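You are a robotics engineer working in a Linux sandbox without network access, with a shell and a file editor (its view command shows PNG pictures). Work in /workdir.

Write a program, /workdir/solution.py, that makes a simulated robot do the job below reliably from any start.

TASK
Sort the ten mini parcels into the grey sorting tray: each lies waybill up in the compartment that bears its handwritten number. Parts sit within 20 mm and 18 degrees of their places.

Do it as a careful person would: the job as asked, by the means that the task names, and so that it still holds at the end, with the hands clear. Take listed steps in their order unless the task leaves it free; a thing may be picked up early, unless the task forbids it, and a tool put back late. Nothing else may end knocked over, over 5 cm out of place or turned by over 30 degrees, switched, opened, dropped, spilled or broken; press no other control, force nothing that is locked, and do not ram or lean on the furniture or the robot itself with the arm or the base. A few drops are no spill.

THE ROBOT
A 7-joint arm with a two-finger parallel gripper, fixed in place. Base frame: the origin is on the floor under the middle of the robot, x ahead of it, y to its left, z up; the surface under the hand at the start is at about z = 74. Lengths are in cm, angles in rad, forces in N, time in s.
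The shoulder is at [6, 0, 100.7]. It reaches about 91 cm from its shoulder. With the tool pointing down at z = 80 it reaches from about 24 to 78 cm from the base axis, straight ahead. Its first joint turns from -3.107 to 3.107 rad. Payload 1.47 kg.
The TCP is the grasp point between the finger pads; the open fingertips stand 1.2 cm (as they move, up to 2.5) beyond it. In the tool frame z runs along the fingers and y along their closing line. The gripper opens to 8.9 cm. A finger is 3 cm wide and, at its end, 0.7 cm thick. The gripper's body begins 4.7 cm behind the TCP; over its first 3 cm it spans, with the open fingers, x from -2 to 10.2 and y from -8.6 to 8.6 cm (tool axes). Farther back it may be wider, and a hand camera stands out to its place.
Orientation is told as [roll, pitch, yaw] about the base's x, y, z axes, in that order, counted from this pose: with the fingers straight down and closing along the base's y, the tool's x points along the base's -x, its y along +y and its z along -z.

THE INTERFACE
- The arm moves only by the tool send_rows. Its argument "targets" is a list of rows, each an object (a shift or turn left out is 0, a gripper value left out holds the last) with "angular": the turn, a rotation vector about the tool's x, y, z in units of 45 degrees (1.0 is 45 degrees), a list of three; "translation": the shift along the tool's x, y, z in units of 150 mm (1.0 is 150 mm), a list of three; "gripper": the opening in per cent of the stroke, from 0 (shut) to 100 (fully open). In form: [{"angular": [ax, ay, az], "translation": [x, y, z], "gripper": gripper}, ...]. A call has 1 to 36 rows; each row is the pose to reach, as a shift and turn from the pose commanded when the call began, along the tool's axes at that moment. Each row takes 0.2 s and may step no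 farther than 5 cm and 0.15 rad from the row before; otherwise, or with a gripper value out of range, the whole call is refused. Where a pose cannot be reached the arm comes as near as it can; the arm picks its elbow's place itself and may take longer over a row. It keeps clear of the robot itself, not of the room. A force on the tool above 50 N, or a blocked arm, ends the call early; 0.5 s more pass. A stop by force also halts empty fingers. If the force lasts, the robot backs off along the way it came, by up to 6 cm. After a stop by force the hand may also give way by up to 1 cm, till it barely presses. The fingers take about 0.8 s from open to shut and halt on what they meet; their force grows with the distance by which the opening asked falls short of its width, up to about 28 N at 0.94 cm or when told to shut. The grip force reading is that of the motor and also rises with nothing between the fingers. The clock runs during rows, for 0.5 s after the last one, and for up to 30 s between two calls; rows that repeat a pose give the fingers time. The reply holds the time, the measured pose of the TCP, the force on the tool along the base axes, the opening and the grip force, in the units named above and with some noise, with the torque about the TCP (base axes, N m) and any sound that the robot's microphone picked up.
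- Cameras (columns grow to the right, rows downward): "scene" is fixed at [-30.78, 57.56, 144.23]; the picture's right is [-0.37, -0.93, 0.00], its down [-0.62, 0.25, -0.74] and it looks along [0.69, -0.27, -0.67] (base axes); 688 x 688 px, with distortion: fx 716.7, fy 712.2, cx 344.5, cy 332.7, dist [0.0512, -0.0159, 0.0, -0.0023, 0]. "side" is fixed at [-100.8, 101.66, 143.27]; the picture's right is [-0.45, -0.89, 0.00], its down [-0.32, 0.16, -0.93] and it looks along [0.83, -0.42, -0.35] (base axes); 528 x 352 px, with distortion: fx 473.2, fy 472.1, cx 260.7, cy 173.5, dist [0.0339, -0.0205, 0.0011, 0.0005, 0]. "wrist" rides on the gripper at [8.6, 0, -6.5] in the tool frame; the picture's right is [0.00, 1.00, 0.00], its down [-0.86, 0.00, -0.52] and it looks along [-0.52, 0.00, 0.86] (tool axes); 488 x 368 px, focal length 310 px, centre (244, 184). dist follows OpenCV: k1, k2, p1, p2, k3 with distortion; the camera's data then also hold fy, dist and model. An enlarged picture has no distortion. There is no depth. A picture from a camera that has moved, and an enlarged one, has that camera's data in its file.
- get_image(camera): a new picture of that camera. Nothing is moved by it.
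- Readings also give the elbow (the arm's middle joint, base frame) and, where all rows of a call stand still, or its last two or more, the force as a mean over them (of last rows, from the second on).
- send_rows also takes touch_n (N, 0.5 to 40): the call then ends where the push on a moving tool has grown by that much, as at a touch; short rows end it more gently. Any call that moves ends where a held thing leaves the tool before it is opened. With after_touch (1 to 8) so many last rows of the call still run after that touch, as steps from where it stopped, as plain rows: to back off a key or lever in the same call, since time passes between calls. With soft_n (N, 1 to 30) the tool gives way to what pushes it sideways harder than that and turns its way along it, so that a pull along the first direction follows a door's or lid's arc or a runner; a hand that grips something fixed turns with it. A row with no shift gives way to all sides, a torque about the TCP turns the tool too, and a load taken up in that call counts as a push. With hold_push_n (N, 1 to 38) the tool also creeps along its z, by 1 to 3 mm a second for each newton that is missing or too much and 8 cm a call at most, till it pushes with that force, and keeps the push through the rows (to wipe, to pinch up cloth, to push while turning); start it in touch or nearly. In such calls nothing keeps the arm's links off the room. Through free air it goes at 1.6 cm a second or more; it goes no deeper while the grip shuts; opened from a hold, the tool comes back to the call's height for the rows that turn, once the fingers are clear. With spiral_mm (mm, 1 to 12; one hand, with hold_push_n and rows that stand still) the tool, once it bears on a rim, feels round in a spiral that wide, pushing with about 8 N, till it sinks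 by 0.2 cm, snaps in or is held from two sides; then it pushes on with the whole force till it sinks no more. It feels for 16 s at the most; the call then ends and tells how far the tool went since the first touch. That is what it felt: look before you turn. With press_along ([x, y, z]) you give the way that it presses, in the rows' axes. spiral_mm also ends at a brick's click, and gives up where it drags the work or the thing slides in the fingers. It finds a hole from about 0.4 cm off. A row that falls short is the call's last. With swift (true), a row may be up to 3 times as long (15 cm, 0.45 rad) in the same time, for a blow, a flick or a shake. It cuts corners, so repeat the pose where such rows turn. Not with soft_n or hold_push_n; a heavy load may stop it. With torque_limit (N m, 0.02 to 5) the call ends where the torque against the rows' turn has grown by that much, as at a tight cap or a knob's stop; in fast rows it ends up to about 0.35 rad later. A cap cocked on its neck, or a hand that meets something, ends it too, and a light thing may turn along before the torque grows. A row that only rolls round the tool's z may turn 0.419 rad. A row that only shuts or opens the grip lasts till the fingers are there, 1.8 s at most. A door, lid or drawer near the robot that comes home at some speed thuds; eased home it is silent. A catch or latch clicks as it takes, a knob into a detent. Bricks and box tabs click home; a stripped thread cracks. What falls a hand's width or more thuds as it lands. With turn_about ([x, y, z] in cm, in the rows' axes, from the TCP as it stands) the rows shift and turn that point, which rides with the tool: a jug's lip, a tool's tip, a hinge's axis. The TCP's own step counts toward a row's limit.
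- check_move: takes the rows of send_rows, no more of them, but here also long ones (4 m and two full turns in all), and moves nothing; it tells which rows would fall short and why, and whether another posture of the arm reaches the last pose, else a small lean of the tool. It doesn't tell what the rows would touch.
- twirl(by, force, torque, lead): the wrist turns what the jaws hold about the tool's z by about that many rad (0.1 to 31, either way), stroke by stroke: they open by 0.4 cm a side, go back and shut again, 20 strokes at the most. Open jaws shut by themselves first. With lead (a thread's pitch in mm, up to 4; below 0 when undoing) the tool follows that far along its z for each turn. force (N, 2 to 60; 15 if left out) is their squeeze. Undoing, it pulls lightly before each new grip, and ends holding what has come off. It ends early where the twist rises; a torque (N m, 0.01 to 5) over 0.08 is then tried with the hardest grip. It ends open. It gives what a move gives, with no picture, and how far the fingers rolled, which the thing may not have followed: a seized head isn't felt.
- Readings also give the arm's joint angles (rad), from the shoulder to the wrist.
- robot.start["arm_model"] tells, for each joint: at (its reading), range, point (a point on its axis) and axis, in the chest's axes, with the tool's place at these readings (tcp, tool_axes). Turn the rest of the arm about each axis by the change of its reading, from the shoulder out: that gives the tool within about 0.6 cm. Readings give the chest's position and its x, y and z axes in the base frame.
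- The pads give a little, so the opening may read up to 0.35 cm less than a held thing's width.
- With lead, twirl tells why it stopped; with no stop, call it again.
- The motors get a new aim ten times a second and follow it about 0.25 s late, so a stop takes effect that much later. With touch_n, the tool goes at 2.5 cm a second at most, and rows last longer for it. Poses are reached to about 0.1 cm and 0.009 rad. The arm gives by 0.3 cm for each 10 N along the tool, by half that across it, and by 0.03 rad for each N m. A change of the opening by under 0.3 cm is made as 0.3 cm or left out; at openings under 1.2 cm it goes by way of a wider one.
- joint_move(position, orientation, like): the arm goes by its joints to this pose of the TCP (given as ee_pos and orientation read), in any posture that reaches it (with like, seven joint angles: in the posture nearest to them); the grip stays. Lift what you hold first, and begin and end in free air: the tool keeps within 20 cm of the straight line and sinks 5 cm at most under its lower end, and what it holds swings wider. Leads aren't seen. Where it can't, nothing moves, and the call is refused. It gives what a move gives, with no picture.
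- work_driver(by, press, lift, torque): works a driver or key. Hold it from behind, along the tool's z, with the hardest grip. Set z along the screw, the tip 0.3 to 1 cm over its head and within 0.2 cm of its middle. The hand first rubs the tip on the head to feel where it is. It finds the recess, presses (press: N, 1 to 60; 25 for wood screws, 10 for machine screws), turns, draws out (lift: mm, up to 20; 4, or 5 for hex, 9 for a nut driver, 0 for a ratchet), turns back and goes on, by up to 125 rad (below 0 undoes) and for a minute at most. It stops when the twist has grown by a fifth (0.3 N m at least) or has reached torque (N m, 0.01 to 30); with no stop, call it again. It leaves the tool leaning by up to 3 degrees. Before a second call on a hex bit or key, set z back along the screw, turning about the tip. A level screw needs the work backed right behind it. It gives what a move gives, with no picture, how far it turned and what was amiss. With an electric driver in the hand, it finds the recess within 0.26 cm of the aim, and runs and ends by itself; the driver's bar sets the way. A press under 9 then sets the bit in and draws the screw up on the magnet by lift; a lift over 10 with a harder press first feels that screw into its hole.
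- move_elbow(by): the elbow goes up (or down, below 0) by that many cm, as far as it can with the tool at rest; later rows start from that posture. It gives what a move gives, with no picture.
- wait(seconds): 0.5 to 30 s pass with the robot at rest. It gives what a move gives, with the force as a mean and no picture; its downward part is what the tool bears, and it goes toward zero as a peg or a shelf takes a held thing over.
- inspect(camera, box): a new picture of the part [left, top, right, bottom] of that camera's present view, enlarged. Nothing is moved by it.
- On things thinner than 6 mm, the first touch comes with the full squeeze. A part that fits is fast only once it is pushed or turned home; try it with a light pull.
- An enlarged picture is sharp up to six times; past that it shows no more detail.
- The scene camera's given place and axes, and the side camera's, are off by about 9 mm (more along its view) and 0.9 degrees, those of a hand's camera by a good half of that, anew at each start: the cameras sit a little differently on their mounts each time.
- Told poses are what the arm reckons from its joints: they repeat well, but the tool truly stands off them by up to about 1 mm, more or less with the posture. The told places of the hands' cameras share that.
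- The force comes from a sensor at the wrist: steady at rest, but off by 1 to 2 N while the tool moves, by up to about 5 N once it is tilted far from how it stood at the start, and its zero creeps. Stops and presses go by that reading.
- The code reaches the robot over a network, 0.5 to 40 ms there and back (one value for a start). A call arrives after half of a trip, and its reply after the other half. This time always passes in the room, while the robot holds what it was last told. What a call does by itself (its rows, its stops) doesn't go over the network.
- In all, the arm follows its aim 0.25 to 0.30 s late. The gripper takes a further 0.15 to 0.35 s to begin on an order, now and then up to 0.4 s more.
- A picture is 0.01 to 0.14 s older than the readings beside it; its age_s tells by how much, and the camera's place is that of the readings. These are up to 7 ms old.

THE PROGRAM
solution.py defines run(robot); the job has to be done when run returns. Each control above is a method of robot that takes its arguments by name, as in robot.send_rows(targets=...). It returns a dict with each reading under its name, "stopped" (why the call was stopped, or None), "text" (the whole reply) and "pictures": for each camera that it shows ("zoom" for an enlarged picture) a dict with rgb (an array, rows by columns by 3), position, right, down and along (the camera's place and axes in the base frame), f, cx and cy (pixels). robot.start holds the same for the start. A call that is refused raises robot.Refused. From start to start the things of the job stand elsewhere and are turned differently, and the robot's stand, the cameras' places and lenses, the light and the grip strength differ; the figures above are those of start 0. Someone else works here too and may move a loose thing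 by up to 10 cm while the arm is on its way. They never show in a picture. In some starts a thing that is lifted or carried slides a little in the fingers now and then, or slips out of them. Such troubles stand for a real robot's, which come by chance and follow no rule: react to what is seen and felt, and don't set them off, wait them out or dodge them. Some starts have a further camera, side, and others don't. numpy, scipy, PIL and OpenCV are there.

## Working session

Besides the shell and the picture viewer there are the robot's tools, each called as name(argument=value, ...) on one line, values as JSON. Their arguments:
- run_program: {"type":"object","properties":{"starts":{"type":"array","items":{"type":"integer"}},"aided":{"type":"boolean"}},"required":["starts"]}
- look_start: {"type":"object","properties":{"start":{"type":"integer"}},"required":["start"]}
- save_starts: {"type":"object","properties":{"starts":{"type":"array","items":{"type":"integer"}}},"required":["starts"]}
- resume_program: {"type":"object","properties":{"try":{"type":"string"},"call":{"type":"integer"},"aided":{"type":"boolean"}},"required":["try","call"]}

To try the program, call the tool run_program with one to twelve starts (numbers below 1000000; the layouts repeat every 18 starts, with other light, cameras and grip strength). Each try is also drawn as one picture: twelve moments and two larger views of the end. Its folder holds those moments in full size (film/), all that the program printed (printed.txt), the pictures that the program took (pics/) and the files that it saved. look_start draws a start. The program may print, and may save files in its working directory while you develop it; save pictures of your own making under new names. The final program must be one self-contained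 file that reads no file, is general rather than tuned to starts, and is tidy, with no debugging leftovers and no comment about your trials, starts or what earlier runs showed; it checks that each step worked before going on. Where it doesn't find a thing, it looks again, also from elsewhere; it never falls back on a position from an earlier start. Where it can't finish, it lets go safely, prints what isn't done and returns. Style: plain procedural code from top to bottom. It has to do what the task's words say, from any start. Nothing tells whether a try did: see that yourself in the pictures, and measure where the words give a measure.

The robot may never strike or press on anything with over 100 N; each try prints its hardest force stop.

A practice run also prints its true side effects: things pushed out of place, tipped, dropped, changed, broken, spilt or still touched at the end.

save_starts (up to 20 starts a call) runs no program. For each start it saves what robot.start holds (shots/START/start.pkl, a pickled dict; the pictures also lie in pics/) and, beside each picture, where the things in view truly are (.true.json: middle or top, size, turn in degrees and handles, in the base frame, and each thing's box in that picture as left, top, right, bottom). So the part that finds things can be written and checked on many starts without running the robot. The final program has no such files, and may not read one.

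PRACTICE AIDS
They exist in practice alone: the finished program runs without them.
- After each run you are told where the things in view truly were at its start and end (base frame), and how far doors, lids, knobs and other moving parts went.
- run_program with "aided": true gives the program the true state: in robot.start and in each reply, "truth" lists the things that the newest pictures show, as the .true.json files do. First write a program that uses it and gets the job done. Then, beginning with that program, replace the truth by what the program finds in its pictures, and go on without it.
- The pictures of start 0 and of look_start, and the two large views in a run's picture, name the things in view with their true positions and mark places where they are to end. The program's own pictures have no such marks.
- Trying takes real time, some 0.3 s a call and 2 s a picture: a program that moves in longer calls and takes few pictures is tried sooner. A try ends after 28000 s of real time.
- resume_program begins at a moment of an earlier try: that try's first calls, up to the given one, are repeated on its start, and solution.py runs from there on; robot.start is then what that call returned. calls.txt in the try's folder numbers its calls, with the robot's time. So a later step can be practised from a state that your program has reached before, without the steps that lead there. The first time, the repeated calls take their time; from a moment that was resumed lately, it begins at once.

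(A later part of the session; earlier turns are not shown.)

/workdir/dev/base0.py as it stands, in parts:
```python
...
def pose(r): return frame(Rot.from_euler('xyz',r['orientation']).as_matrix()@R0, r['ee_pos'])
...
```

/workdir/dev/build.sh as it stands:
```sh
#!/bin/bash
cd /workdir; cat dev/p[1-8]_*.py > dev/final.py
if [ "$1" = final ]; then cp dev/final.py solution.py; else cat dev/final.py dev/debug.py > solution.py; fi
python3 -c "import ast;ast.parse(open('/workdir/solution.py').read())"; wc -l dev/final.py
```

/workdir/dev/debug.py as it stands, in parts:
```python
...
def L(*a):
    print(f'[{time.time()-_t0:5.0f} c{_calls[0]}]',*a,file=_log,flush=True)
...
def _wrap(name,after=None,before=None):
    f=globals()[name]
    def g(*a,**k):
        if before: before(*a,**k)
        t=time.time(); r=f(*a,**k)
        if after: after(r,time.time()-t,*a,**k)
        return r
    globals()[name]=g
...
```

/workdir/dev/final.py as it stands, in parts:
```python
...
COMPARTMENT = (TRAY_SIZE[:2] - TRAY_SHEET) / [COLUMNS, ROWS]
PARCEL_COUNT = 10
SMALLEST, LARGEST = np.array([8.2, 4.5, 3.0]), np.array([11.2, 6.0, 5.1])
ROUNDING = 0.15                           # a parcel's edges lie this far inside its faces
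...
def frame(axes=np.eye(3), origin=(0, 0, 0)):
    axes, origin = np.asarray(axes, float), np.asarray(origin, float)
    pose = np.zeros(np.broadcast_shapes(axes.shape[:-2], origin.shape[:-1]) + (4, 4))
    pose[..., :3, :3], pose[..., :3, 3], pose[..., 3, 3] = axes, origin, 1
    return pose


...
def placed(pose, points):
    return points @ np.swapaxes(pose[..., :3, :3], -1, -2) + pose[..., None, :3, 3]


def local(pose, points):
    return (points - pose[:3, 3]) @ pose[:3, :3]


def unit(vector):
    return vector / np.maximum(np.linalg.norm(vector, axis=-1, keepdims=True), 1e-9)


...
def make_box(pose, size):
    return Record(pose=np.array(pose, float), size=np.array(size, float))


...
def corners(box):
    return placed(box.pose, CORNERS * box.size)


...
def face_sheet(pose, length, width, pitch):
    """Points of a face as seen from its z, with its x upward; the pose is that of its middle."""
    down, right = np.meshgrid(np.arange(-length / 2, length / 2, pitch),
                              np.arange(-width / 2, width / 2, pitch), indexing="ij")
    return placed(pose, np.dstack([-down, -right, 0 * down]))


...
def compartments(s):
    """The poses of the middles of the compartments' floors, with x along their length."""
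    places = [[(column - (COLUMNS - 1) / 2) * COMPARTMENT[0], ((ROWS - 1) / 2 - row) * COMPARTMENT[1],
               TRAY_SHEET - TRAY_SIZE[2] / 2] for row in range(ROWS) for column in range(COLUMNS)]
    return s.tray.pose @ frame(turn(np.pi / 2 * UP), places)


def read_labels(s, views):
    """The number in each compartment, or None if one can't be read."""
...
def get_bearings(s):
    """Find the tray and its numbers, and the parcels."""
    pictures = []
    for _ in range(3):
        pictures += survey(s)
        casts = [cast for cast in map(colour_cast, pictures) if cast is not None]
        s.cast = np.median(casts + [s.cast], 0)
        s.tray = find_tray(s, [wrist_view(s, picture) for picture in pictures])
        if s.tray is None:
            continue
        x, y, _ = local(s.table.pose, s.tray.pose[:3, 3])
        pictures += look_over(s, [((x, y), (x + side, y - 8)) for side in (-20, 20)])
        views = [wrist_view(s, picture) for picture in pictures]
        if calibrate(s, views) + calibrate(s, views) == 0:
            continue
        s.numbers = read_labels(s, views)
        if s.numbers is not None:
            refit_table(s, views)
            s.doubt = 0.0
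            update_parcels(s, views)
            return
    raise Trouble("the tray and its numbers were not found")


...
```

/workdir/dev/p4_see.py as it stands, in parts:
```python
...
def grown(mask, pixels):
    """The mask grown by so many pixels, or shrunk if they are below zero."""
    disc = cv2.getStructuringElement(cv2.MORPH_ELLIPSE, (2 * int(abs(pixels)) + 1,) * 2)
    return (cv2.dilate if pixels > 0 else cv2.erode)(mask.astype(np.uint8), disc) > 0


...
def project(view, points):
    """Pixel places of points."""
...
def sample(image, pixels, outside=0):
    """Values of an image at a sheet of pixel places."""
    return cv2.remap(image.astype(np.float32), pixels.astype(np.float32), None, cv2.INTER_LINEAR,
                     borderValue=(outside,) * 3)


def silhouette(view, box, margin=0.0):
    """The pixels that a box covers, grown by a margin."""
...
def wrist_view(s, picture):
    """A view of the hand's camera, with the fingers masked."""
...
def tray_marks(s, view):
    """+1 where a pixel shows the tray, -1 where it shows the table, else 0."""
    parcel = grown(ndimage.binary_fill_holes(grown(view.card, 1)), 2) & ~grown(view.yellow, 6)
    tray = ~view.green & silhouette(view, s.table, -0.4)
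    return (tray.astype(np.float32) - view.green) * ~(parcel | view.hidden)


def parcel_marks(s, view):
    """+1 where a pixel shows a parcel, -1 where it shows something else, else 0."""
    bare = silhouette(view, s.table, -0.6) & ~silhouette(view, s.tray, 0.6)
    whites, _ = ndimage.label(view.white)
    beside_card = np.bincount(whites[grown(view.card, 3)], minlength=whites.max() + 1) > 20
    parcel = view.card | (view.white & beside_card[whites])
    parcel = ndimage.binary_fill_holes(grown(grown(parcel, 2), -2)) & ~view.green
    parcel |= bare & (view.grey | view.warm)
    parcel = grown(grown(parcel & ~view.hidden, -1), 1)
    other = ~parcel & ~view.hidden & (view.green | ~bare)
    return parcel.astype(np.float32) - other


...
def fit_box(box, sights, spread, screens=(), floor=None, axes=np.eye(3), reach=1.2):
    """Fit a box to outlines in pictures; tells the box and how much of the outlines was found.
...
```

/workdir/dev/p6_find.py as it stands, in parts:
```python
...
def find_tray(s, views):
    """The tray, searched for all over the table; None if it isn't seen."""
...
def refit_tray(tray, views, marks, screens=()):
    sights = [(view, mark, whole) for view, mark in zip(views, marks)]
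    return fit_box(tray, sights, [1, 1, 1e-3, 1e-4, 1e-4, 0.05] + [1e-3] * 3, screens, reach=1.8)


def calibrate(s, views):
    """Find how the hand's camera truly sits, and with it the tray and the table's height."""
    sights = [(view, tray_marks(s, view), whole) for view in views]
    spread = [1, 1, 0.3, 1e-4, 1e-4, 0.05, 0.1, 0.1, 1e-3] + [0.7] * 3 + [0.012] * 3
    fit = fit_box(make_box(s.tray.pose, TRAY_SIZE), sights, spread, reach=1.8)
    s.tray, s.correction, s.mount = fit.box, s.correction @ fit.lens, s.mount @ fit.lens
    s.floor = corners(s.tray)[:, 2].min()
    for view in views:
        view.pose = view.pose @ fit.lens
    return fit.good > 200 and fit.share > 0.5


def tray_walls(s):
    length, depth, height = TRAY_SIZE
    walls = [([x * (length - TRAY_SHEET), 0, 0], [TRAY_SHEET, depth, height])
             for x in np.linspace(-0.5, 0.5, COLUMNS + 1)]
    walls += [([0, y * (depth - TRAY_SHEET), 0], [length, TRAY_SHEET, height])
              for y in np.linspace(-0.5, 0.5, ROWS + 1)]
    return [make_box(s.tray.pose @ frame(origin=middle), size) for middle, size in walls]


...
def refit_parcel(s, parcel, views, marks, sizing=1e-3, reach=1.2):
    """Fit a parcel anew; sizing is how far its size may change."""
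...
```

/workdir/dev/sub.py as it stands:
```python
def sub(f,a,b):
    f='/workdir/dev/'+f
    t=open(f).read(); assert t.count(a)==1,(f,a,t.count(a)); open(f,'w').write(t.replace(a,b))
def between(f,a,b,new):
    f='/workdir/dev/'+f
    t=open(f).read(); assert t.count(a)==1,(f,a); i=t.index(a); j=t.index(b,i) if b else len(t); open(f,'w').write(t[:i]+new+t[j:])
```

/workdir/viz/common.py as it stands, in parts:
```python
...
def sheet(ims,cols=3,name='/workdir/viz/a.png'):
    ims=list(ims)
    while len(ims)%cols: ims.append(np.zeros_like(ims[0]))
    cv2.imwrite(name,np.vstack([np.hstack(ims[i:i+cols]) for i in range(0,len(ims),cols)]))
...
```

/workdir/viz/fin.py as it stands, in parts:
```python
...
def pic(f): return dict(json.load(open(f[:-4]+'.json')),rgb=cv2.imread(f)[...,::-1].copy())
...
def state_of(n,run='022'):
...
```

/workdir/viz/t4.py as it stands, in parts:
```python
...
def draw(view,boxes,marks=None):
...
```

View /workdir/viz/a.png

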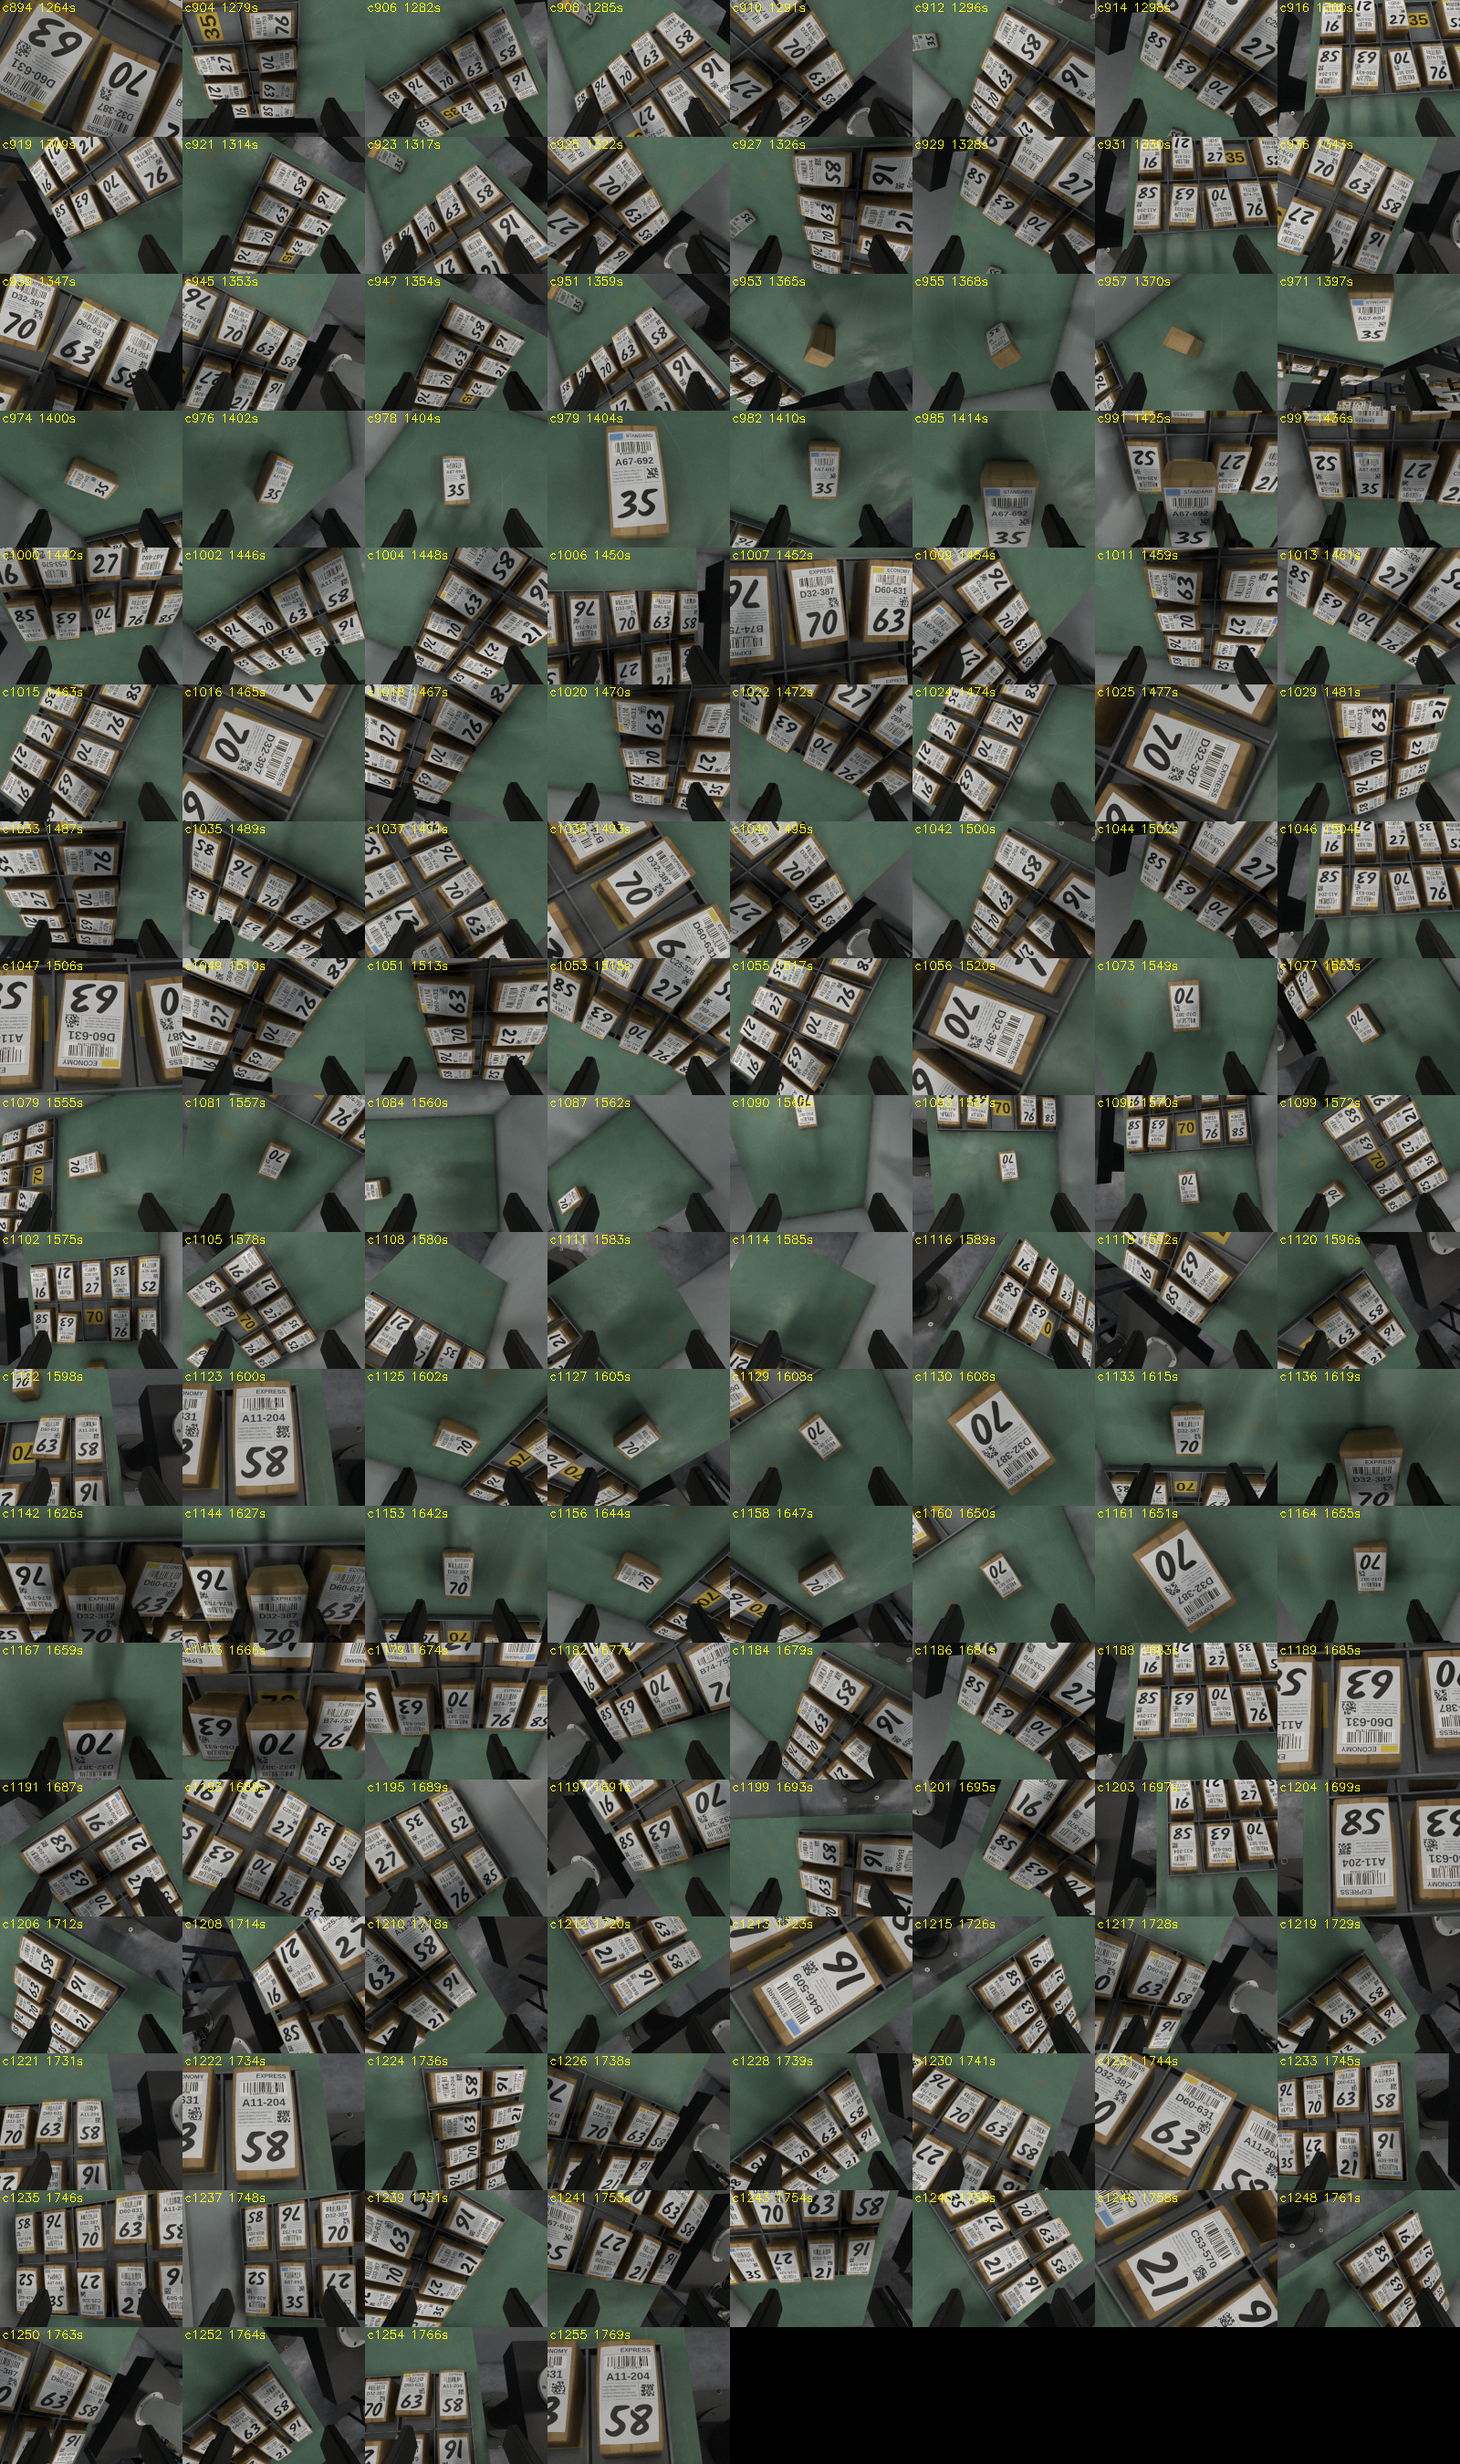

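```bash
cd /workdir && cat > viz/f5.py <<'EOF'
exec(open('/workdir/viz/fin.py').read())
s,P,calls=state_of(20)
ang=lambda b:np.degrees(np.arctan2(b.pose[1,0],b.pose[0,0]))
print(s.tray.pose[:3,3],ang(s.tray),s.correction[:3,3],np.degrees(Rotation.from_matrix(s.correction[:3,:3]).as_rotvec()),s.table.pose[:3,3],s.table.size)
for lo,hi in ((703,733),(745,775),(778,808),(1084,1114)):
    views=[wrist_view(s,pic(P[k])) for k in P if lo<=k<=hi]
    t=find_tray(s,views); f=refit_tray(t,views,[tray_marks(s,v) for v in views]); g=refit_tray(s.tray,views,[tray_marks(s,v) for v in views])
    print(lo,t.pose[:3,3],ang(t),'again',f.box.pose[:3,3],f.good,f.share,'from old',g.box.pose[:3,3],g.good,g.share)
views=[wrist_view(s,pic(P[k])) for k in sorted(P)[3:16]]
vs=[v for v in views if silhouette(v,s.tray).mean()>0.1]
sheet([draw(v,[s.tray],tray_marks(s,v)) for v in vs],4)
EOF
python3 viz/f5.py
```

```text
[45.37  9.2  75.24] 3.152909275157747 [-0.61 -0.33 -0.74] [0.42 0.63 0.6 ] [44.86  1.44 73.09] [101.54  39.77   2.4 ]
703 [45.22  9.15 75.24] 3.149794986958932 again [45.22  9.15 75.24] 307 0.4330042313117066 from old [45.21  9.16 75.24] 311 0.4386459802538787
745 [45.48  9.43 75.24] 3.049552856393648 again [45.48  9.43 75.24] 341 0.45285524568393093 from old [45.48  9.43 75.24] 340 0.44914134742404227
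778 [45.33  9.43 75.24] 3.07798981650228 again [45.33  9.43 75.24] 354 0.48559670781893005 from old [45.32  9.44 75.24] 358 0.49108367626886146
1084 [45.32  9.16 75.24] 3.1617396622937046 again [45.32  9.16 75.24] 305 0.4363376251788269 from old [45.32  9.18 75.24] 315 0.45064377682403434
```

View /workdir/viz/a.png

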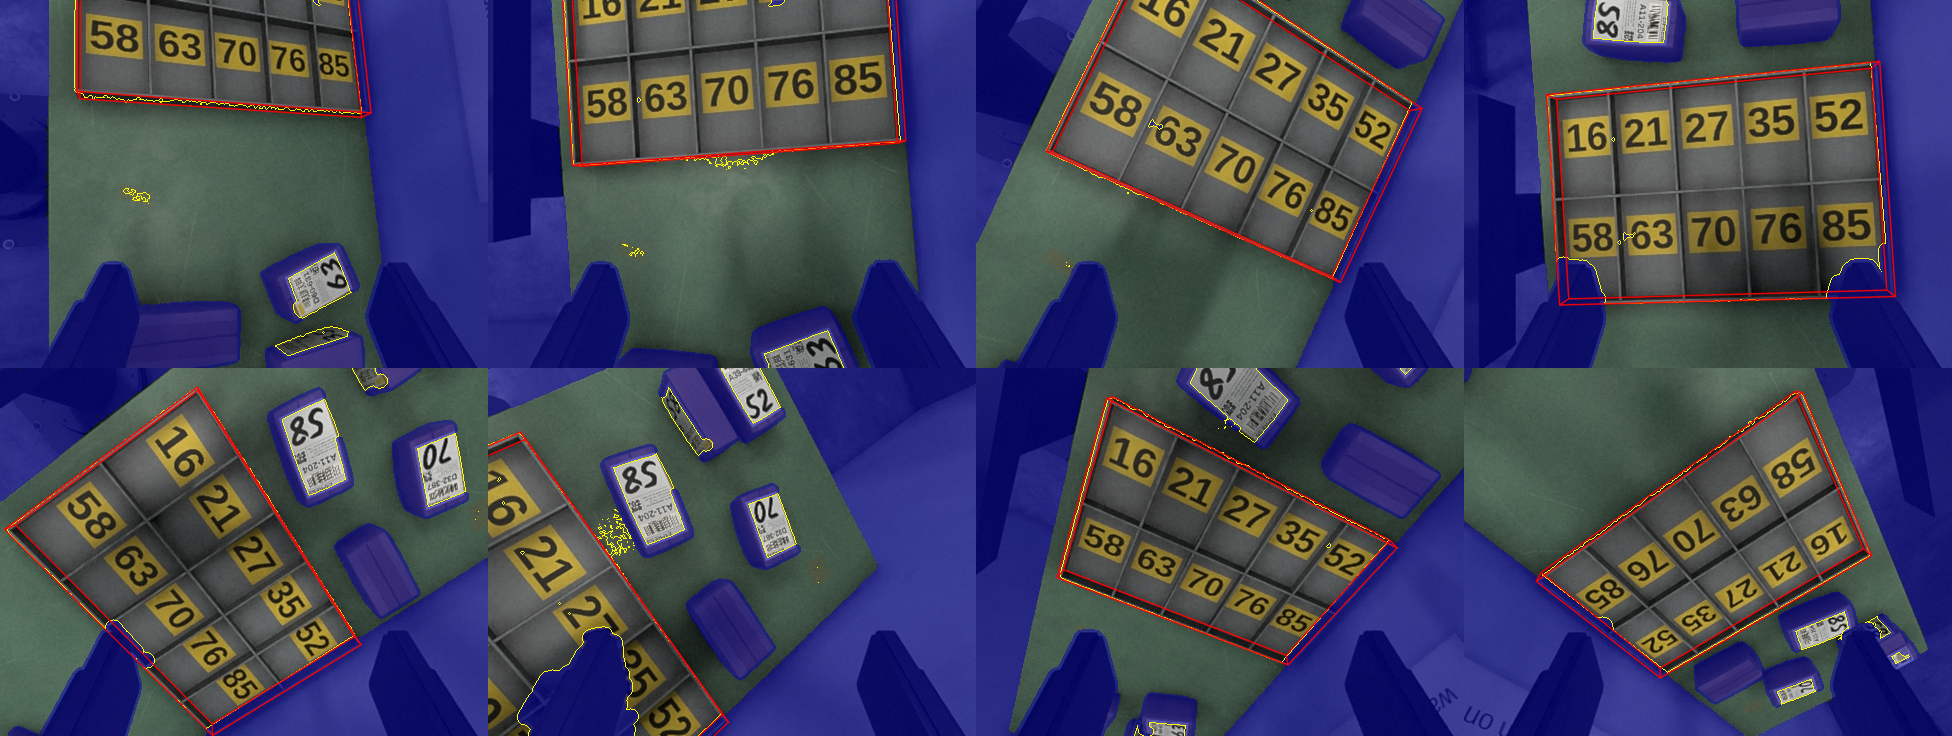

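```bash
cd /workdir && for d in runs/*; do n=$(ls $d/pics 2>/dev/null | wc -l); [ $n -gt 20 ] && echo -n "$d:$n "; done; echo; cat > viz/f6.py <<'EOF'
exec(open('/workdir/viz/fin.py').read())
for n in (18,19,20,21,22,23):
    s,P,calls=state_of(n)
    views=[wrist_view(s,pic(P[k])) for k in sorted(P)[3:16]]
    R=[]
    for C in compartments(s):
        sh=face_sheet(C,9,7,0.04); r=[]
        for v in views:
            px=project(v,sh)
            if sample(v.hidden,px,1).max()>0 or abs(unit(local(C,v.pose[:3,3]))[1])>0.25: continue
            y=grown(grown(sample(v.yellow,px)>0.5,-2),2)
            if y.sum()<100: continue
            q=local(C,sh[y])[:,:2]; lo,hi=np.percentile(q,[0.5,99.5],axis=0); r.append([*(lo+hi)/2,*(hi-lo)])
        R.append(np.median(r,0) if r else [np.nan]*4)
    print(n,s.numbers[0]); print(np.array(R).T)
EOF
python3 viz/f6.py
```

```text
runs/021_start7:404 runs/022_start18:338 runs/022_start19:380 runs/022_start20:844 runs/022_start21:300 runs/022_start22:352 runs/022_start23:398 
18 85
[[-1.22 -1.19 -1.2  -1.19 -1.2  -1.26 -1.21 -1.23 -1.24 -1.26]
 [-0.    0.02  0.04  0.02  0.02 -0.02  0.01 -0.01  0.02  0.02]
 [ 4.32  4.3   4.28  4.3   4.32  4.32  4.34  4.3   4.32  4.32]
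 [ 5.48  5.44  5.44  5.44  5.52  5.52  5.46  5.5   5.48  5.52]]
19 85
[[-1.24 -1.2  -1.18 -1.19 -1.22 -1.28 -1.26 -1.26 -1.26 -1.24]
 [ 0.02  0.04 -0.   -0.02  0.01  0.02  0.02 -0.   -0.03 -0.02]
 [ 4.28  4.28  4.24  4.26  4.32  4.32  4.32  4.28  4.28  4.32]
 [ 5.44  5.44  5.44  5.4   5.5   5.48  5.44  5.48  5.46  5.52]]
20 16
[[ 1.18  1.18  1.19  1.2    nan  1.16  1.18  1.15  1.2    nan]
 [-0.02 -0.02  0.06  0.12   nan -0.04 -0.04 -0.    0.09   nan]
 [ 4.28  4.32  4.3   4.28   nan  4.28  4.24  4.26  4.32   nan]
 [ 5.46  5.52  5.42  5.48   nan  5.48  5.48  5.44  5.5    nan]]
21 85
[[-1.26 -1.24 -1.23 -1.24 -1.28 -1.28 -1.25 -1.25 -1.26 -1.28]
 [ 0.04  0.05  0.04  0.04  0.06  0.02  0.02  0.03  0.04  0.02]
 [ 4.32  4.32  4.34  4.32  4.36  4.32  4.34  4.34  4.32  4.32]
 [ 5.52  5.5   5.48  5.48  5.52  5.52  5.52  5.5   5.52  5.52]]
22 85
[[-1.22 -1.2  -1.2  -1.17 -1.19 -1.3  -1.23 -1.22 -1.24 -1.24]
 [ 0.04  0.02  0.04 -0.01  0.04  0.02  0.03  0.04 -0.   -0.  ]
 [ 4.32  4.28  4.28  4.3   4.34  4.32  4.34  4.32  4.32  4.36]
 [ 5.44  5.48  5.44  5.42  5.48  5.52  5.46  5.48  5.44  5.52]]
23 85
[[-1.22 -1.2  -1.18 -1.18 -1.21 -1.3  -1.26 -1.24 -1.25 -1.28]
 [-0.    0.03  0.04 -0.    0.02 -0.    0.02  0.02  0.01 -0.  ]
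 [ 4.32  4.32  4.32  4.32  4.33  4.32  4.32  4.36  4.34  4.36]
 [ 5.48  5.5   5.44  5.48  5.52  5.52  5.52  5.52  5.5   5.52]]
```

```bash
cd /workdir && python3 - <<'EOF'
exec(open('/workdir/dev/sub.py').read())
sub('p1_head.py','''PARCEL_COUNT = 10
''','''LABEL_SIZE = np.array([5.6, 4.4, 0.01])   # of a compartment's yellow label
LABEL_SHIFT = np.array([0, 1.22, 0])      # it lies this far off the compartment's middle
PARCEL_COUNT = 10
''')
sub('p4_see.py','''def parcel_marks(s, view):''','''def label_marks(view):
    """+1 where a pixel shows a label of the tray, -1 where it shows the bare tray, else 0."""
    label = grown(view.yellow, 1) & view.warm
    bare = view.grey | (grown(view.yellow, 3) & ~label)
    return (label.astype(np.float32) - bare) * ~view.hidden


def parcel_marks(s, view):''')
between('p6_find.py','def calibrate(s, views):','def tray_walls(s):','''def label_sights(s, views):
    """The outlines of the tray's labels, which all lie toward the same end of their compartments."""
    def label(middle):
        return lambda tray: make_box(tray.pose @ frame(origin=middle), LABEL_SIZE)

    def yellow_seen(shift):
        points = placed(s.tray.pose, middles + 2 * shift)
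        return sum(sample(view.yellow, project(view, points)[None]).sum() for view in views)

    middles = local(s.tray.pose, compartments(s)[:, :3, 3])
    shift = max((LABEL_SHIFT, -LABEL_SHIFT), key=yellow_seen)
    marked = [(view, label_marks(view)) for view in views if view.yellow.mean() > 0.005]
    return [(view, marks, label(middle + shift)) for view, marks in marked for middle in middles]


def calibrate(s, views, sights, screens, reach):
    """Find how the hand's camera truly sits, and with it the tray and the table's height; False if
    the outlines don't show well enough."""
    spread = [1, 1, 0.3, 1e-4, 1e-4, 0.05] + [1e-3] * 3 + [0.7] * 3 + [0.012] * 3
    fit = fit_box(s.tray, sights, spread, screens, reach=reach)
    s.tray, s.correction, s.mount = fit.box, s.correction @ fit.lens, s.mount @ fit.lens
    s.floor = corners(s.tray)[:, 2].min()
    for view in views:
        view.pose = view.pose @ fit.lens
    s.fit = fit
    return fit.good > 200 and fit.share > 0.5


''')
EOF
cat dev/p[1-8]_*.py > dev/final.py
cat > viz/f4.py <<'EOF'
exec(open('/workdir/viz/fin.py').read())
T={18:(47.7,26.9),19:(33.8,33.7),20:(45.4,9.4),21:(48.9,27.8),22:(44.8,-2.9),23:(46.4,31.1),7:(45.9,5.4)}
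for n in eval(sys.argv[1]):
    s,P,calls=state_of(n,'021' if n==7 else '022')
    def rep(tag,views):
        marks=[parcel_marks(s,v) for v in views]; fits=[refit_parcel(s,p,views,marks,0.4) for p in s.parcels]
        print(n,tag,s.tray.pose[:3,3]-[*T[n],74.95],s.correction[:3,3],np.degrees(Rotation.from_matrix(s.correction[:3,:3]).as_rotvec()),(s.fit.good,round(s.fit.share,2)) if hasattr(s,'fit') else '','parcels %.3f'%np.mean([f.share for f in fits]),np.mean([f.box.size for f in fits],0),flush=True)
    get=lambda:[wrist_view(s,pic(P[k])) for k in sorted(P)[3:16] if calls[k-2]=='wait']
    rep('old  ',get())
    s.mount=s.mount@np.linalg.inv(s.correction); s.correction=np.eye(4); s.floor=74.; s.doubt=2.5
    views=get(); s.tray=find_tray(s,views)
    calibrate(s,views,[(v,tray_marks(s,v),whole) for v in views],(),1.8); rep('outl ',views)
    for k in range(2):
        t=time.time(); calibrate(s,views,label_sights(s,views),tray_walls(s),0.6); rep('lab %.0f'%(time.time()-t),views)
EOF
(python3 viz/f4.py "(18,19,20,21)" > /tmp/a.txt 2>&1 &  python3 viz/f4.py "(22,23,7)" > /tmp/b.txt 2>&1; wait; cat /tmp/a.txt /tmp/b.txt)
```

```text
18 old   [0.01 0.06 0.12] [ 0.04  0.74 -0.67] [ 0.29 -0.02  0.18]  parcels 0.892 [9.63 5.31 4.02]
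18 outl  [0.   0.06 0.12] [ 0.06  0.7  -0.65] [ 0.24 -0.06  0.16] (1090, 0.93) parcels 0.896 [9.63 5.31 4.01]
18 lab 0 [0.01 0.07 0.25] [ 0.08  0.57 -0.59] [ 0.08 -0.06  0.15] (2475, 0.99) parcels 0.912 [9.65 5.31 3.87]
18 lab 0 [0.   0.07 0.25] [ 0.09  0.57 -0.59] [ 0.08 -0.07  0.15] (2454, 0.99) parcels 0.911 [9.65 5.31 3.87]
19 old   [-0.09  0.03  0.03] [-0.34 -0.78  0.  ] [-0.54 -0.44 -0.23]  parcels 0.843 [9.64 5.26 4.05]
19 outl  [-0.09  0.02  0.06] [-0.39 -0.79  0.05] [-0.56 -0.37 -0.21] (923, 0.91) parcels 0.846 [9.64 5.26 4.01]
19 lab 0 [-0.08  0.03  0.15] [-0.25 -0.76  0.12] [-0.53 -0.58 -0.18] (2442, 0.98) parcels 0.883 [9.65 5.26 3.89]
19 lab 0 [-0.08  0.03  0.16] [-0.24 -0.76  0.12] [-0.53 -0.58 -0.18] (2432, 0.98) parcels 0.884 [9.65 5.26 3.89]
20 old   [-0.03 -0.2   0.29] [-0.61 -0.33 -0.74] [0.42 0.63 0.6 ]  parcels 0.807 [9.58 5.41 4.07]
20 outl  [-0.04 -0.18  0.26] [-0.49 -0.36 -0.75] [0.39 0.49 0.57] (628, 0.69) parcels 0.815 [9.6  5.4  4.08]
20 lab 0 [-0.03 -0.22  0.25] [-0.28 -0.27 -0.61] [0.52 0.21 0.77] (2218, 0.94) parcels 0.835 [9.6  5.38 4.  ]
20 lab 0 [-0.03 -0.22  0.25] [-0.26 -0.26 -0.61] [0.53 0.19 0.78] (2217, 0.94) parcels 0.836 [9.6  5.38 4.  ]
21 old   [-0.04 -0.01 -0.07] [0.06 0.91 1.21] [-0.4   0.03 -0.72]  parcels 0.889 [9.69 5.29 3.96]
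21 outl  [-0.05 -0.02 -0.04] [0.08 0.89 1.21] [-0.43  0.03 -0.72] (992, 0.98) parcels 0.894 [9.68 5.29 3.95]
21 lab 0 [-0.09 -0.04  0.18] [0.17 0.9  1.18] [-0.46 -0.04 -0.77] (2341, 0.99) parcels 0.913 [9.68 5.28 3.83]
21 lab 0 [-0.08 -0.04  0.17] [0.15 0.91 1.2 ] [-0.44 -0.03 -0.76] (2290, 0.99) parcels 0.912 [9.69 5.28 3.82]
22 old   [ 0.01 -0.04  0.07] [ 0.26 -0.03 -1.11] [ 0.1   0.06 -0.32]  parcels 0.886 [9.61 5.29 4.1 ]
22 outl  [ 0.01 -0.04  0.09] [ 0.18 -0.04 -1.03] [ 0.09  0.16 -0.31] (952, 0.93) parcels 0.888 [9.61 5.29 4.04]
22 lab 0 [ 0.02 -0.05  0.21] [ 0.3  -0.05 -0.98] [ 0.06  0.01 -0.32] (2387, 0.98) parcels 0.906 [9.62 5.29 3.92]
22 lab 0 [ 0.02 -0.05  0.22] [ 0.31 -0.05 -0.98] [ 0.05  0.   -0.32] (2366, 0.98) parcels 0.906 [9.62 5.29 3.92]
23 old   [-0.06 -0.02  0.04] [0.08 0.36 0.42] [-0.11  0.09  0.41]  parcels 0.825 [9.88 5.3  4.04]
23 outl  [-0.08 -0.05  0.1 ] [0.07 0.37 0.44] [-0.12  0.07  0.41] (1035, 0.94) parcels 0.832 [9.87 5.3  4.  ]
23 lab 0 [-0.07 -0.04  0.25] [0.11 0.31 0.49] [-0.19  0.04  0.35] (2435, 0.99) parcels 0.852 [9.89 5.34 3.83]
23 lab 0 [-0.07 -0.03  0.26] [0.11 0.3  0.49] [-0.19  0.03  0.34] (2416, 0.99) parcels 0.852 [9.89 5.34 3.83]
Traceback (most recent call last):
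  File "/workdir/viz/f4.py", line 4, in <module>
    s,P,calls=state_of(n,'021' if n==7 else '022')
              ~~~~~~~~^^^^^^^^^^^^^^^^^^^^^^^^^^^^
  File "<string>", line 18, in state_of
TypeError: calibrate() missing 3 required positional arguments: 'sights', 'screens', and 'reach'
```

```bash
cd /workdir && python3 - <<'EOF'
import glob,re,numpy as np
for f in sorted(glob.glob('runs/012*/log.txt')+glob.glob('runs/02[01]*/log.txt')):
    tray=None; D={True:[],False:[]}; fl=None; Z=[]
    for l in open(f):
        m=re.search(r'floor ([\d.]+)',l)
        if m: fl=float(m[1])
        m=re.search(r'tray (True|False) ->',l)
        if m: tray=m[1]=='True'
        m=re.search(r'lowered True dz (-?[\d.]+) (touch|no touch)',l)
        if m: D[tray].append(float(m[1]))
    print(f,fl,'tray',np.percentile(D[True],[0,50,100]).round(2),'table',np.percentile(D[False],[0,50,100]).round(2))
EOF
ls shots/18 shots/18/pics; head -c 600 shots/18/pics/*scene.true.json
```

```text
runs/012_start10/log.txt 74.08 tray [-0.46 -0.04  0.12] table [-0.04  0.04  0.13]
runs/012_start11/log.txt 74.06 tray [-0.53  0.02  0.39] table [-0.09  0.12  0.26]
runs/012_start12/log.txt 73.97 tray [-0.4  0.   0.2] table [-0.09  0.13  0.28]
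runs/012_start13/log.txt 74.07 tray [-0.29  0.03  0.12] table [-0.12 -0.03  0.14]
runs/012_start15/log.txt 74.01 tray [-0.07  0.08  0.13] table [-0.02  0.04  0.15]
runs/012_start16/log.txt 74.06 tray [-0.37 -0.06  0.05] table [-0.34 -0.01  0.09]
runs/012_start17/log.txt 73.99 tray [-0.4  0.   0.1] table [-0.11  0.06  0.17]
runs/012_start3/log.txt 74.06 tray [-0.38  0.02  0.27] table [-0.1   0.02  0.23]
runs/012_start6/log.txt 73.99 tray [-0.45  0.04  0.26] table [-0.29 -0.02  0.15]
runs/012_start7/log.txt 73.92 tray [-0.27  0.07  0.38] table [0.04 0.11 0.37]
runs/012_start8/log.txt 73.97 tray [-0.49 -0.05  0.31] table [0.09 0.18 0.49]
runs/012_start9/log.txt 73.88 tray [-0.28  0.02  0.17] table [-0.14  0.31  0.62]
runs/020_start2/log.txt 74.13 tray [0.   0.06 0.32] table [-0.26 -0.09  0.15]
runs/020_start5/log.txt 73.99 tray [-0.12 -0.03  0.12] table [-0.01  0.06  0.16]
runs/021_start7/log.txt 73.98 tray [-0.17 -0.04  0.09] table [0.   0.14 0.57]
shots/18:
pics
start.pkl

shots/18/pics:
000_scene.json
000_scene.png
000_side.json
000_side.png
000_wrist.json
000_wrist.pnghead: cannot open 'shots/18/pics/*scene.true.json' for reading: No such file or directory
```

```bash
cd /workdir && python3 - <<'EOF'
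exec(open('/workdir/dev/sub.py').read())
sub('p1_head.py','''LABEL_SHIFT = np.array([0, 1.22, 0])      # it lies this far off the compartment's middle
''','''LABEL_PLACE = np.array([0, 1.22, 0.15])   # of its face, from the middle of the compartment's floor
''')
sub('p6_find.py','max((LABEL_SHIFT, -LABEL_SHIFT), key=yellow_seen)','max((LABEL_PLACE, LABEL_PLACE * [1, -1, 1]), key=yellow_seen)')
sub('p6_find.py','''    s.fit = fit
''','')
sub('p8_act.py','''        if calibrate(s, views) + calibrate(s, views) == 0:
            continue
        s.numbers = read_labels(s, views)
''','''        rough = calibrate(s, views, [(view, tray_marks(s, view), whole) for view in views], (), 1.8)
        fine = calibrate(s, views, label_sights(s, views), tray_walls(s), 0.6)
        s.numbers = read_labels(s, views) if rough or fine else None
''')
EOF
dev/build.sh; sed -n '/^def get_bearings/,/^def take_stock/p' dev/final.py; cat >> dev/debug.py <<'EOF'
_wrap('calibrate',lambda r,t,s,*a:L('calibrate',r,_fit[0].good,'%.2f'%_fit[0].share,s.tray.pose[:3,3]))
_wrap('is_gone',lambda r,t,p,*a:L('  GONE',p.place,p.pose[:3,3]) if r else None)
EOF
dev/build.sh
```

```text
1974 dev/final.py
def get_bearings(s):
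    """Find the tray and its numbers, and the parcels."""
    pictures = []
    for _ in range(3):
        pictures += survey(s)
        casts = [cast for cast in map(colour_cast, pictures) if cast is not None]
        s.cast = np.median(casts + [s.cast], 0)
        s.tray = find_tray(s, [wrist_view(s, picture) for picture in pictures])
        if s.tray is None:
            continue
        x, y, _ = local(s.table.pose, s.tray.pose[:3, 3])
        pictures += look_over(s, [((x, y), (x + side, y - 8)) for side in (-20, 20)])
        views = [wrist_view(s, picture) for picture in pictures]
        rough = calibrate(s, views, [(view, tray_marks(s, view), whole) for view in views], (), 1.8)
        fine = calibrate(s, views, label_sights(s, views), tray_walls(s), 0.6)
        s.numbers = read_labels(s, views) if rough or fine else None
        if s.numbers is not None:
            refit_table(s, views)
            s.doubt = 0.0
            update_parcels(s, views)
            return
    raise Trouble("the tray and its numbers were not found")


def take_stock(s):
1974 dev/final.py
```

run_program(starts=[20,38,56,74])

```text
start 20: the program ran to its end; ended at 756 s after 547 calls; force stops 0; side effects: none; picture: runs/024_start20/film.png
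truly, at the start (base frame, cm): 
truly, at the end (base frame, cm): sorting tray middle [45.4, 9.4, 74.9], turned 3.0 degrees; mini parcel middle [31.6, 2.3, 76.4], turned -177.0 degrees; mini parcel middle [59.9, 4.0, 76.2], turned -177.0 degrees; mini parcel middle [45.0, 15.5, 76.7], turned 2.0 degrees; mini parcel middle [46.0, 3.5, 76.5], turned -177.0 degrees; mini parcel middle [59.1, 15.9, 76.1], turned -178.0 degrees; mini parcel middle [30.7, 14.2, 76.3], turned 2.0 degrees; mini parcel middle [37.9, 14.7, 76.6], turned -177.0 degrees; mini parcel middle [38.9, 3.1, 76.8], turned -176.0 degrees; mini parcel middle [52.0, 15.1, 76.4], turned -178.0 degrees; mini parcel middle [52.9, 3.7, 76.1], turned 3.0 degrees
All ten parcels lie waybill up in their compartments.

start 38: the program ran to its end; ended at 790 s after 559 calls; force stops 0; side effects: none; picture: runs/024_start38/film.png
truly, at the start (base frame, cm): 
truly, at the end (base frame, cm): sorting tray middle [45.4, 9.4, 74.9], turned 3.0 degrees; mini parcel middle [31.1, 2.6, 76.4], turned -177.0 degrees; mini parcel middle [60.2, 4.3, 76.2], turned -177.0 degrees; mini parcel middle [45.0, 15.7, 76.7], turned 3.0 degrees; mini parcel middle [45.7, 3.2, 76.5], turned -177.0 degrees; mini parcel middle [59.3, 16.1, 76.1], turned 3.0 degrees; mini parcel middle [30.6, 14.4, 76.3], turned -177.0 degrees; mini parcel middle [37.9, 14.9, 76.6], turned -177.0 degrees; mini parcel middle [38.6, 3.3, 76.8], turned -177.0 degrees; mini parcel middle [52.3, 15.7, 76.4], turned -178.0 degrees; mini parcel middle [52.9, 4.1, 76.1], turned 4.0 degrees
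Trying again: a parcel has too little room round it.
All ten parcels lie waybill up in their compartments.

start 56: the program ran to its end; ended at 994 s after 729 calls; force stops 0; side effects: none; picture: runs/024_start56/film.png
truly, at the start (base frame, cm): 
truly, at the end (base frame, cm): sorting tray middle [45.4, 9.4, 74.9], turned 3.0 degrees; mini parcel middle [30.8, 2.7, 76.4], turned 3.0 degrees; mini parcel middle [59.6, 4.2, 76.2], turned 4.0 degrees; mini parcel middle [44.9, 15.3, 76.7], turned 4.0 degrees; mini parcel middle [45.8, 3.3, 76.5], turned -177.0 degrees; mini parcel middle [59.0, 16.0, 76.1], turned -176.0 degrees; mini parcel middle [30.5, 14.3, 76.3], turned -177.0 degrees; mini parcel middle [37.8, 15.0, 76.6], turned -177.0 degrees; mini parcel middle [38.6, 2.9, 76.8], turned -176.0 degrees; mini parcel middle [51.9, 15.8, 76.4], turned -177.0 degrees; mini parcel middle [52.7, 4.0, 76.1], turned 3.0 degrees
Trying again: a parcel slipped out of the fingers.
Trying again: a parcel slipped out of the fingers.
Trying again: a parcel slipped out of the fingers.
Trying again: a parcel slipped out of the fingers.
Trying again: a parcel could not be put where it was meant to go.
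Trying again: a parcel slipped out of the fingers.
All ten parcels lie waybill up in their compartments.

start 74: the program ran to its end; ended at 811 s after 582 calls; force stops 0; side effects: none; picture: runs/024_start74/film.png
truly, at the start (base frame, cm): 
truly, at the end (base frame, cm): sorting tray middle [45.4, 9.4, 74.9], turned 3.0 degrees; mini parcel middle [31.1, 2.6, 76.4], turned -176.0 degrees; mini parcel middle [60.1, 4.4, 76.2], turned -177.0 degrees; mini parcel middle [45.0, 15.6, 76.7], turned 3.0 degrees; mini parcel middle [45.7, 3.3, 76.5], turned -177.0 degrees; mini parcel middle [59.4, 16.4, 76.1], turned -177.0 degrees; mini parcel middle [30.6, 14.4, 76.3], turned -177.0 degrees; mini parcel middle [37.8, 15.0, 76.6], turned -177.0 degrees; mini parcel middle [38.7, 3.3, 76.8], turned -177.0 degrees; mini parcel middle [52.3, 15.7, 76.4], turned -177.0 degrees; mini parcel middle [53.0, 4.0, 76.1], turned 4.0 degrees
Trying again: a parcel slipped out of the fingers.
Trying again: a parcel slipped out of the fingers.
All ten parcels lie waybill up in their compartments.
```

```bash
cd /workdir && dev/build.sh final; for r in 20 38 56 74; do echo == $r; grep -E "calibrate|GONE|TROUBLE|stray|SLIDE|STOCK|INSPECT|lowered False|follow stopped|failed|REFUSED|bearings|END" runs/024_start$r/log.txt | cut -c1-170; grep -B12 INSPECT runs/024_start$r/log.txt | grep -o "share [0-9.]*" | tr '\n' ' '; echo; done
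```

```text
1974 dev/final.py
== 20
[   43 c50] calibrate True 626 0.68 [45.35  9.19 75.27]
[   43 c50] calibrate True 2245 0.95 [45.37  9.17 75.15]
[   46 c50] bearings corr [-0.22 -0.27 -0.69] [0.49 0.14 0.78] floor 74.2 table [44.86  1.44] [101.65  39.94   2.4 ] tray [45.37  9.17 75.15] [-7.68  1.03  2.15] [16, 21,
[  811 c546] INSPECT None
[  812 c547] END
share 0.81 share 0.91 share 0.84 share 0.85 share 0.76 share 0.70 share 0.75 share 0.78 share 0.85 share 0.77 share 0.84 
== 38
[   47 c52] calibrate True 668 0.72 [45.44  9.43 74.95]
[   47 c52] calibrate True 2422 0.99 [45.39  9.43 75.03]
[   50 c52] bearings corr [-0.22 -0.24  0.57] [ 0.31  0.55 -0.43] floor 74.08 table [44.92  1.5 ] [101.73  39.86   2.4 ] tray [45.39  9.43 75.03] [-7.88  1.03  2.15] [85,
[  339 c251] TROUBLE a parcel has too little room round it
[  753 c504]   follow stopped stopped in row 7: the force on the tool changed by as much as was asked; the commanded pose now lies on the row's line, as far along as the 
[  755 c505]   lowered False dz 3.96 no touch F 13.3 [ 0.86  0.31 -0.53  2.23  0.13  0.34 -1.37]
[  770 c511]   lowered False dz 3.95 no touch F 13.3 [ 0.88  0.3  -0.54  2.26  0.11  0.29 -1.34]
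[  780 c515]   follow stopped stopped in row 15: the force on the tool changed by as much as was asked; the commanded pose now lies on the row's line, as far along as the
[  782 c516]   lowered False dz 3.99 no touch F 13.5 [ 0.87  0.31 -0.53  2.26  0.1   0.28 -1.34]
[  849 c558] INSPECT None
[  850 c559] END
share 0.95 share 0.91 share 0.73 share 0.95 share 0.81 share 0.76 share 0.89 share 0.81 share 0.90 share 0.79 share 0.82 
== 56
[   42 c52] calibrate True 638 0.67 [45.39  9.4  75.03]
[   42 c52] calibrate True 2359 0.99 [45.35  9.39 75.03]
[   48 c52]   stray None None
[   48 c52] bearings corr [-0.1   0.02  1.34] [ 0.1  -0.2   0.11] floor 74.08 table [44.86  1.45] [101.79  39.9    2.4 ] tray [45.35  9.39 75.03] [-7.89  1.04  2.15] [16,
[   97 c84]   GONE None [32.79 40.83 76.54]
[   99 c84]   stray #? tb(-39.0,-9.4) z2.46 up[-0.02  1.    0.04] size[8.8 4.5 5.1] [-10.85  30.94   1.51]
[  115 c96]   follow stopped stopped in row 5: the held thing left the tool; the commanded pose is now the measured one {'step': 2.0} off 20.85 1.22 [ 0.65 -0.21  0.15  2
[  116 c97] TROUBLE a parcel slipped out of the fingers
[  123 c105]   GONE None [27.86 39.69 76.59]
[  123 c105]   GONE None [32.94 39.71 76.54]
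[  143 c125]   follow stopped stopped in row 6: the held thing left the tool; the commanded pose is now the measured one {'step': 2.0} off 37.95 1.42 [0.99 0.21 0.01 2.12
[  143 c126] TROUBLE a parcel slipped out of the fingers
[  173 c152]   follow stopped stopped in row 4: the held thing left the tool; the commanded pose is now the measured one {'step': 2.0} off 31.81 1.27 [ 0.67  0.33  0.05  
[  174 c153] TROUBLE a parcel slipped out of the fingers
[  447 c335]   follow stopped stopped in row 3: the held thing left the tool; the commanded pose is now the measured one {'step': 1.0} off 0.04 0.00 [-0.37  0.05  0.01  2
[  451 c337] TROUBLE a parcel slipped out of the fingers
[  464 c347]   stray None None
[  496 c380] STOCK 10
[  750 c530] TROUBLE a parcel could not be put where it was meant to go
[  778 c531]   follow stopped stopped in row 20: the force on the tool changed by as much as was asked; the commanded pose now lies on the row's line, as far along as the
[  795 c541]   stray #? tb(-2.3,-14.2) z2.33 up[0.03 0.1  0.99] size[10.25  5.54  3.73] [-15.13  -5.8    1.38]
[  809 c549]   stray #? tb(-2.3,-14.0) z2.51 up[0.06 0.02 1.  ] size[10.25  5.54  3.73] [-14.95  -5.74   1.56]
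[  972 c658]   follow stopped stopped in row 16: the held thing left the tool; the commanded pose is now the measured one {'step': 2.0} off 21.68 2.75 [ 1.42  0.38 -0.75 
[  973 c659] TROUBLE a parcel slipped out of the fingers
[ 1067 c728] INSPECT None
[ 1069 c729] END
share 0.77 share 0.95 share 0.79 share 0.78 share 0.84 share 0.83 share 0.79 share 0.82 share 0.79 share 0.86 share 0.91 
== 74
[   46 c52] calibrate True 667 0.73 [45.47  9.45 75.03]
[   46 c52] calibrate True 2325 1.00 [45.39  9.45 75.09]
[   51 c52]   stray None None
[   51 c52] bearings corr [-0.01 -0.    1.35] [ 0.5  -0.28  0.26] floor 74.14 table [44.93  1.5 ] [101.81  39.9    2.4 ] tray [45.39  9.45 75.09] [-7.9   1.02  2.15] [16,
[  103 c86]   GONE None [32.82 40.93 76.31]
[  103 c86]   GONE None [27.68 39.79 76.64]
[  364 c269]   follow stopped stopped in row 7: the held thing left the tool; the commanded pose is now the measured one {'step': 2.0} off 8.14 0.16 [ 0.49  0.19  0.04  2
[  364 c270] TROUBLE a parcel slipped out of the fingers
[  607 c418]   follow stopped stopped in row 5: the held thing left the tool; the commanded pose is now the measured one {'step': 2.0} off 7.42 1.19 [-0.75  0.03  0.    2
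[  608 c419] TROUBLE a parcel slipped out of the fingers
[  643 c446]   follow stopped stopped in row 6: the force on the tool changed by as much as was asked; the commanded pose now lies on the row's line, as far along as the 
[  858 c581] INSPECT None
[  859 c582] END
share 0.90 share 0.94 share 0.82 share 0.91 share 0.86 share 0.82 share 0.77 share 0.86 share 0.73 share 0.75 share 0.77 
```

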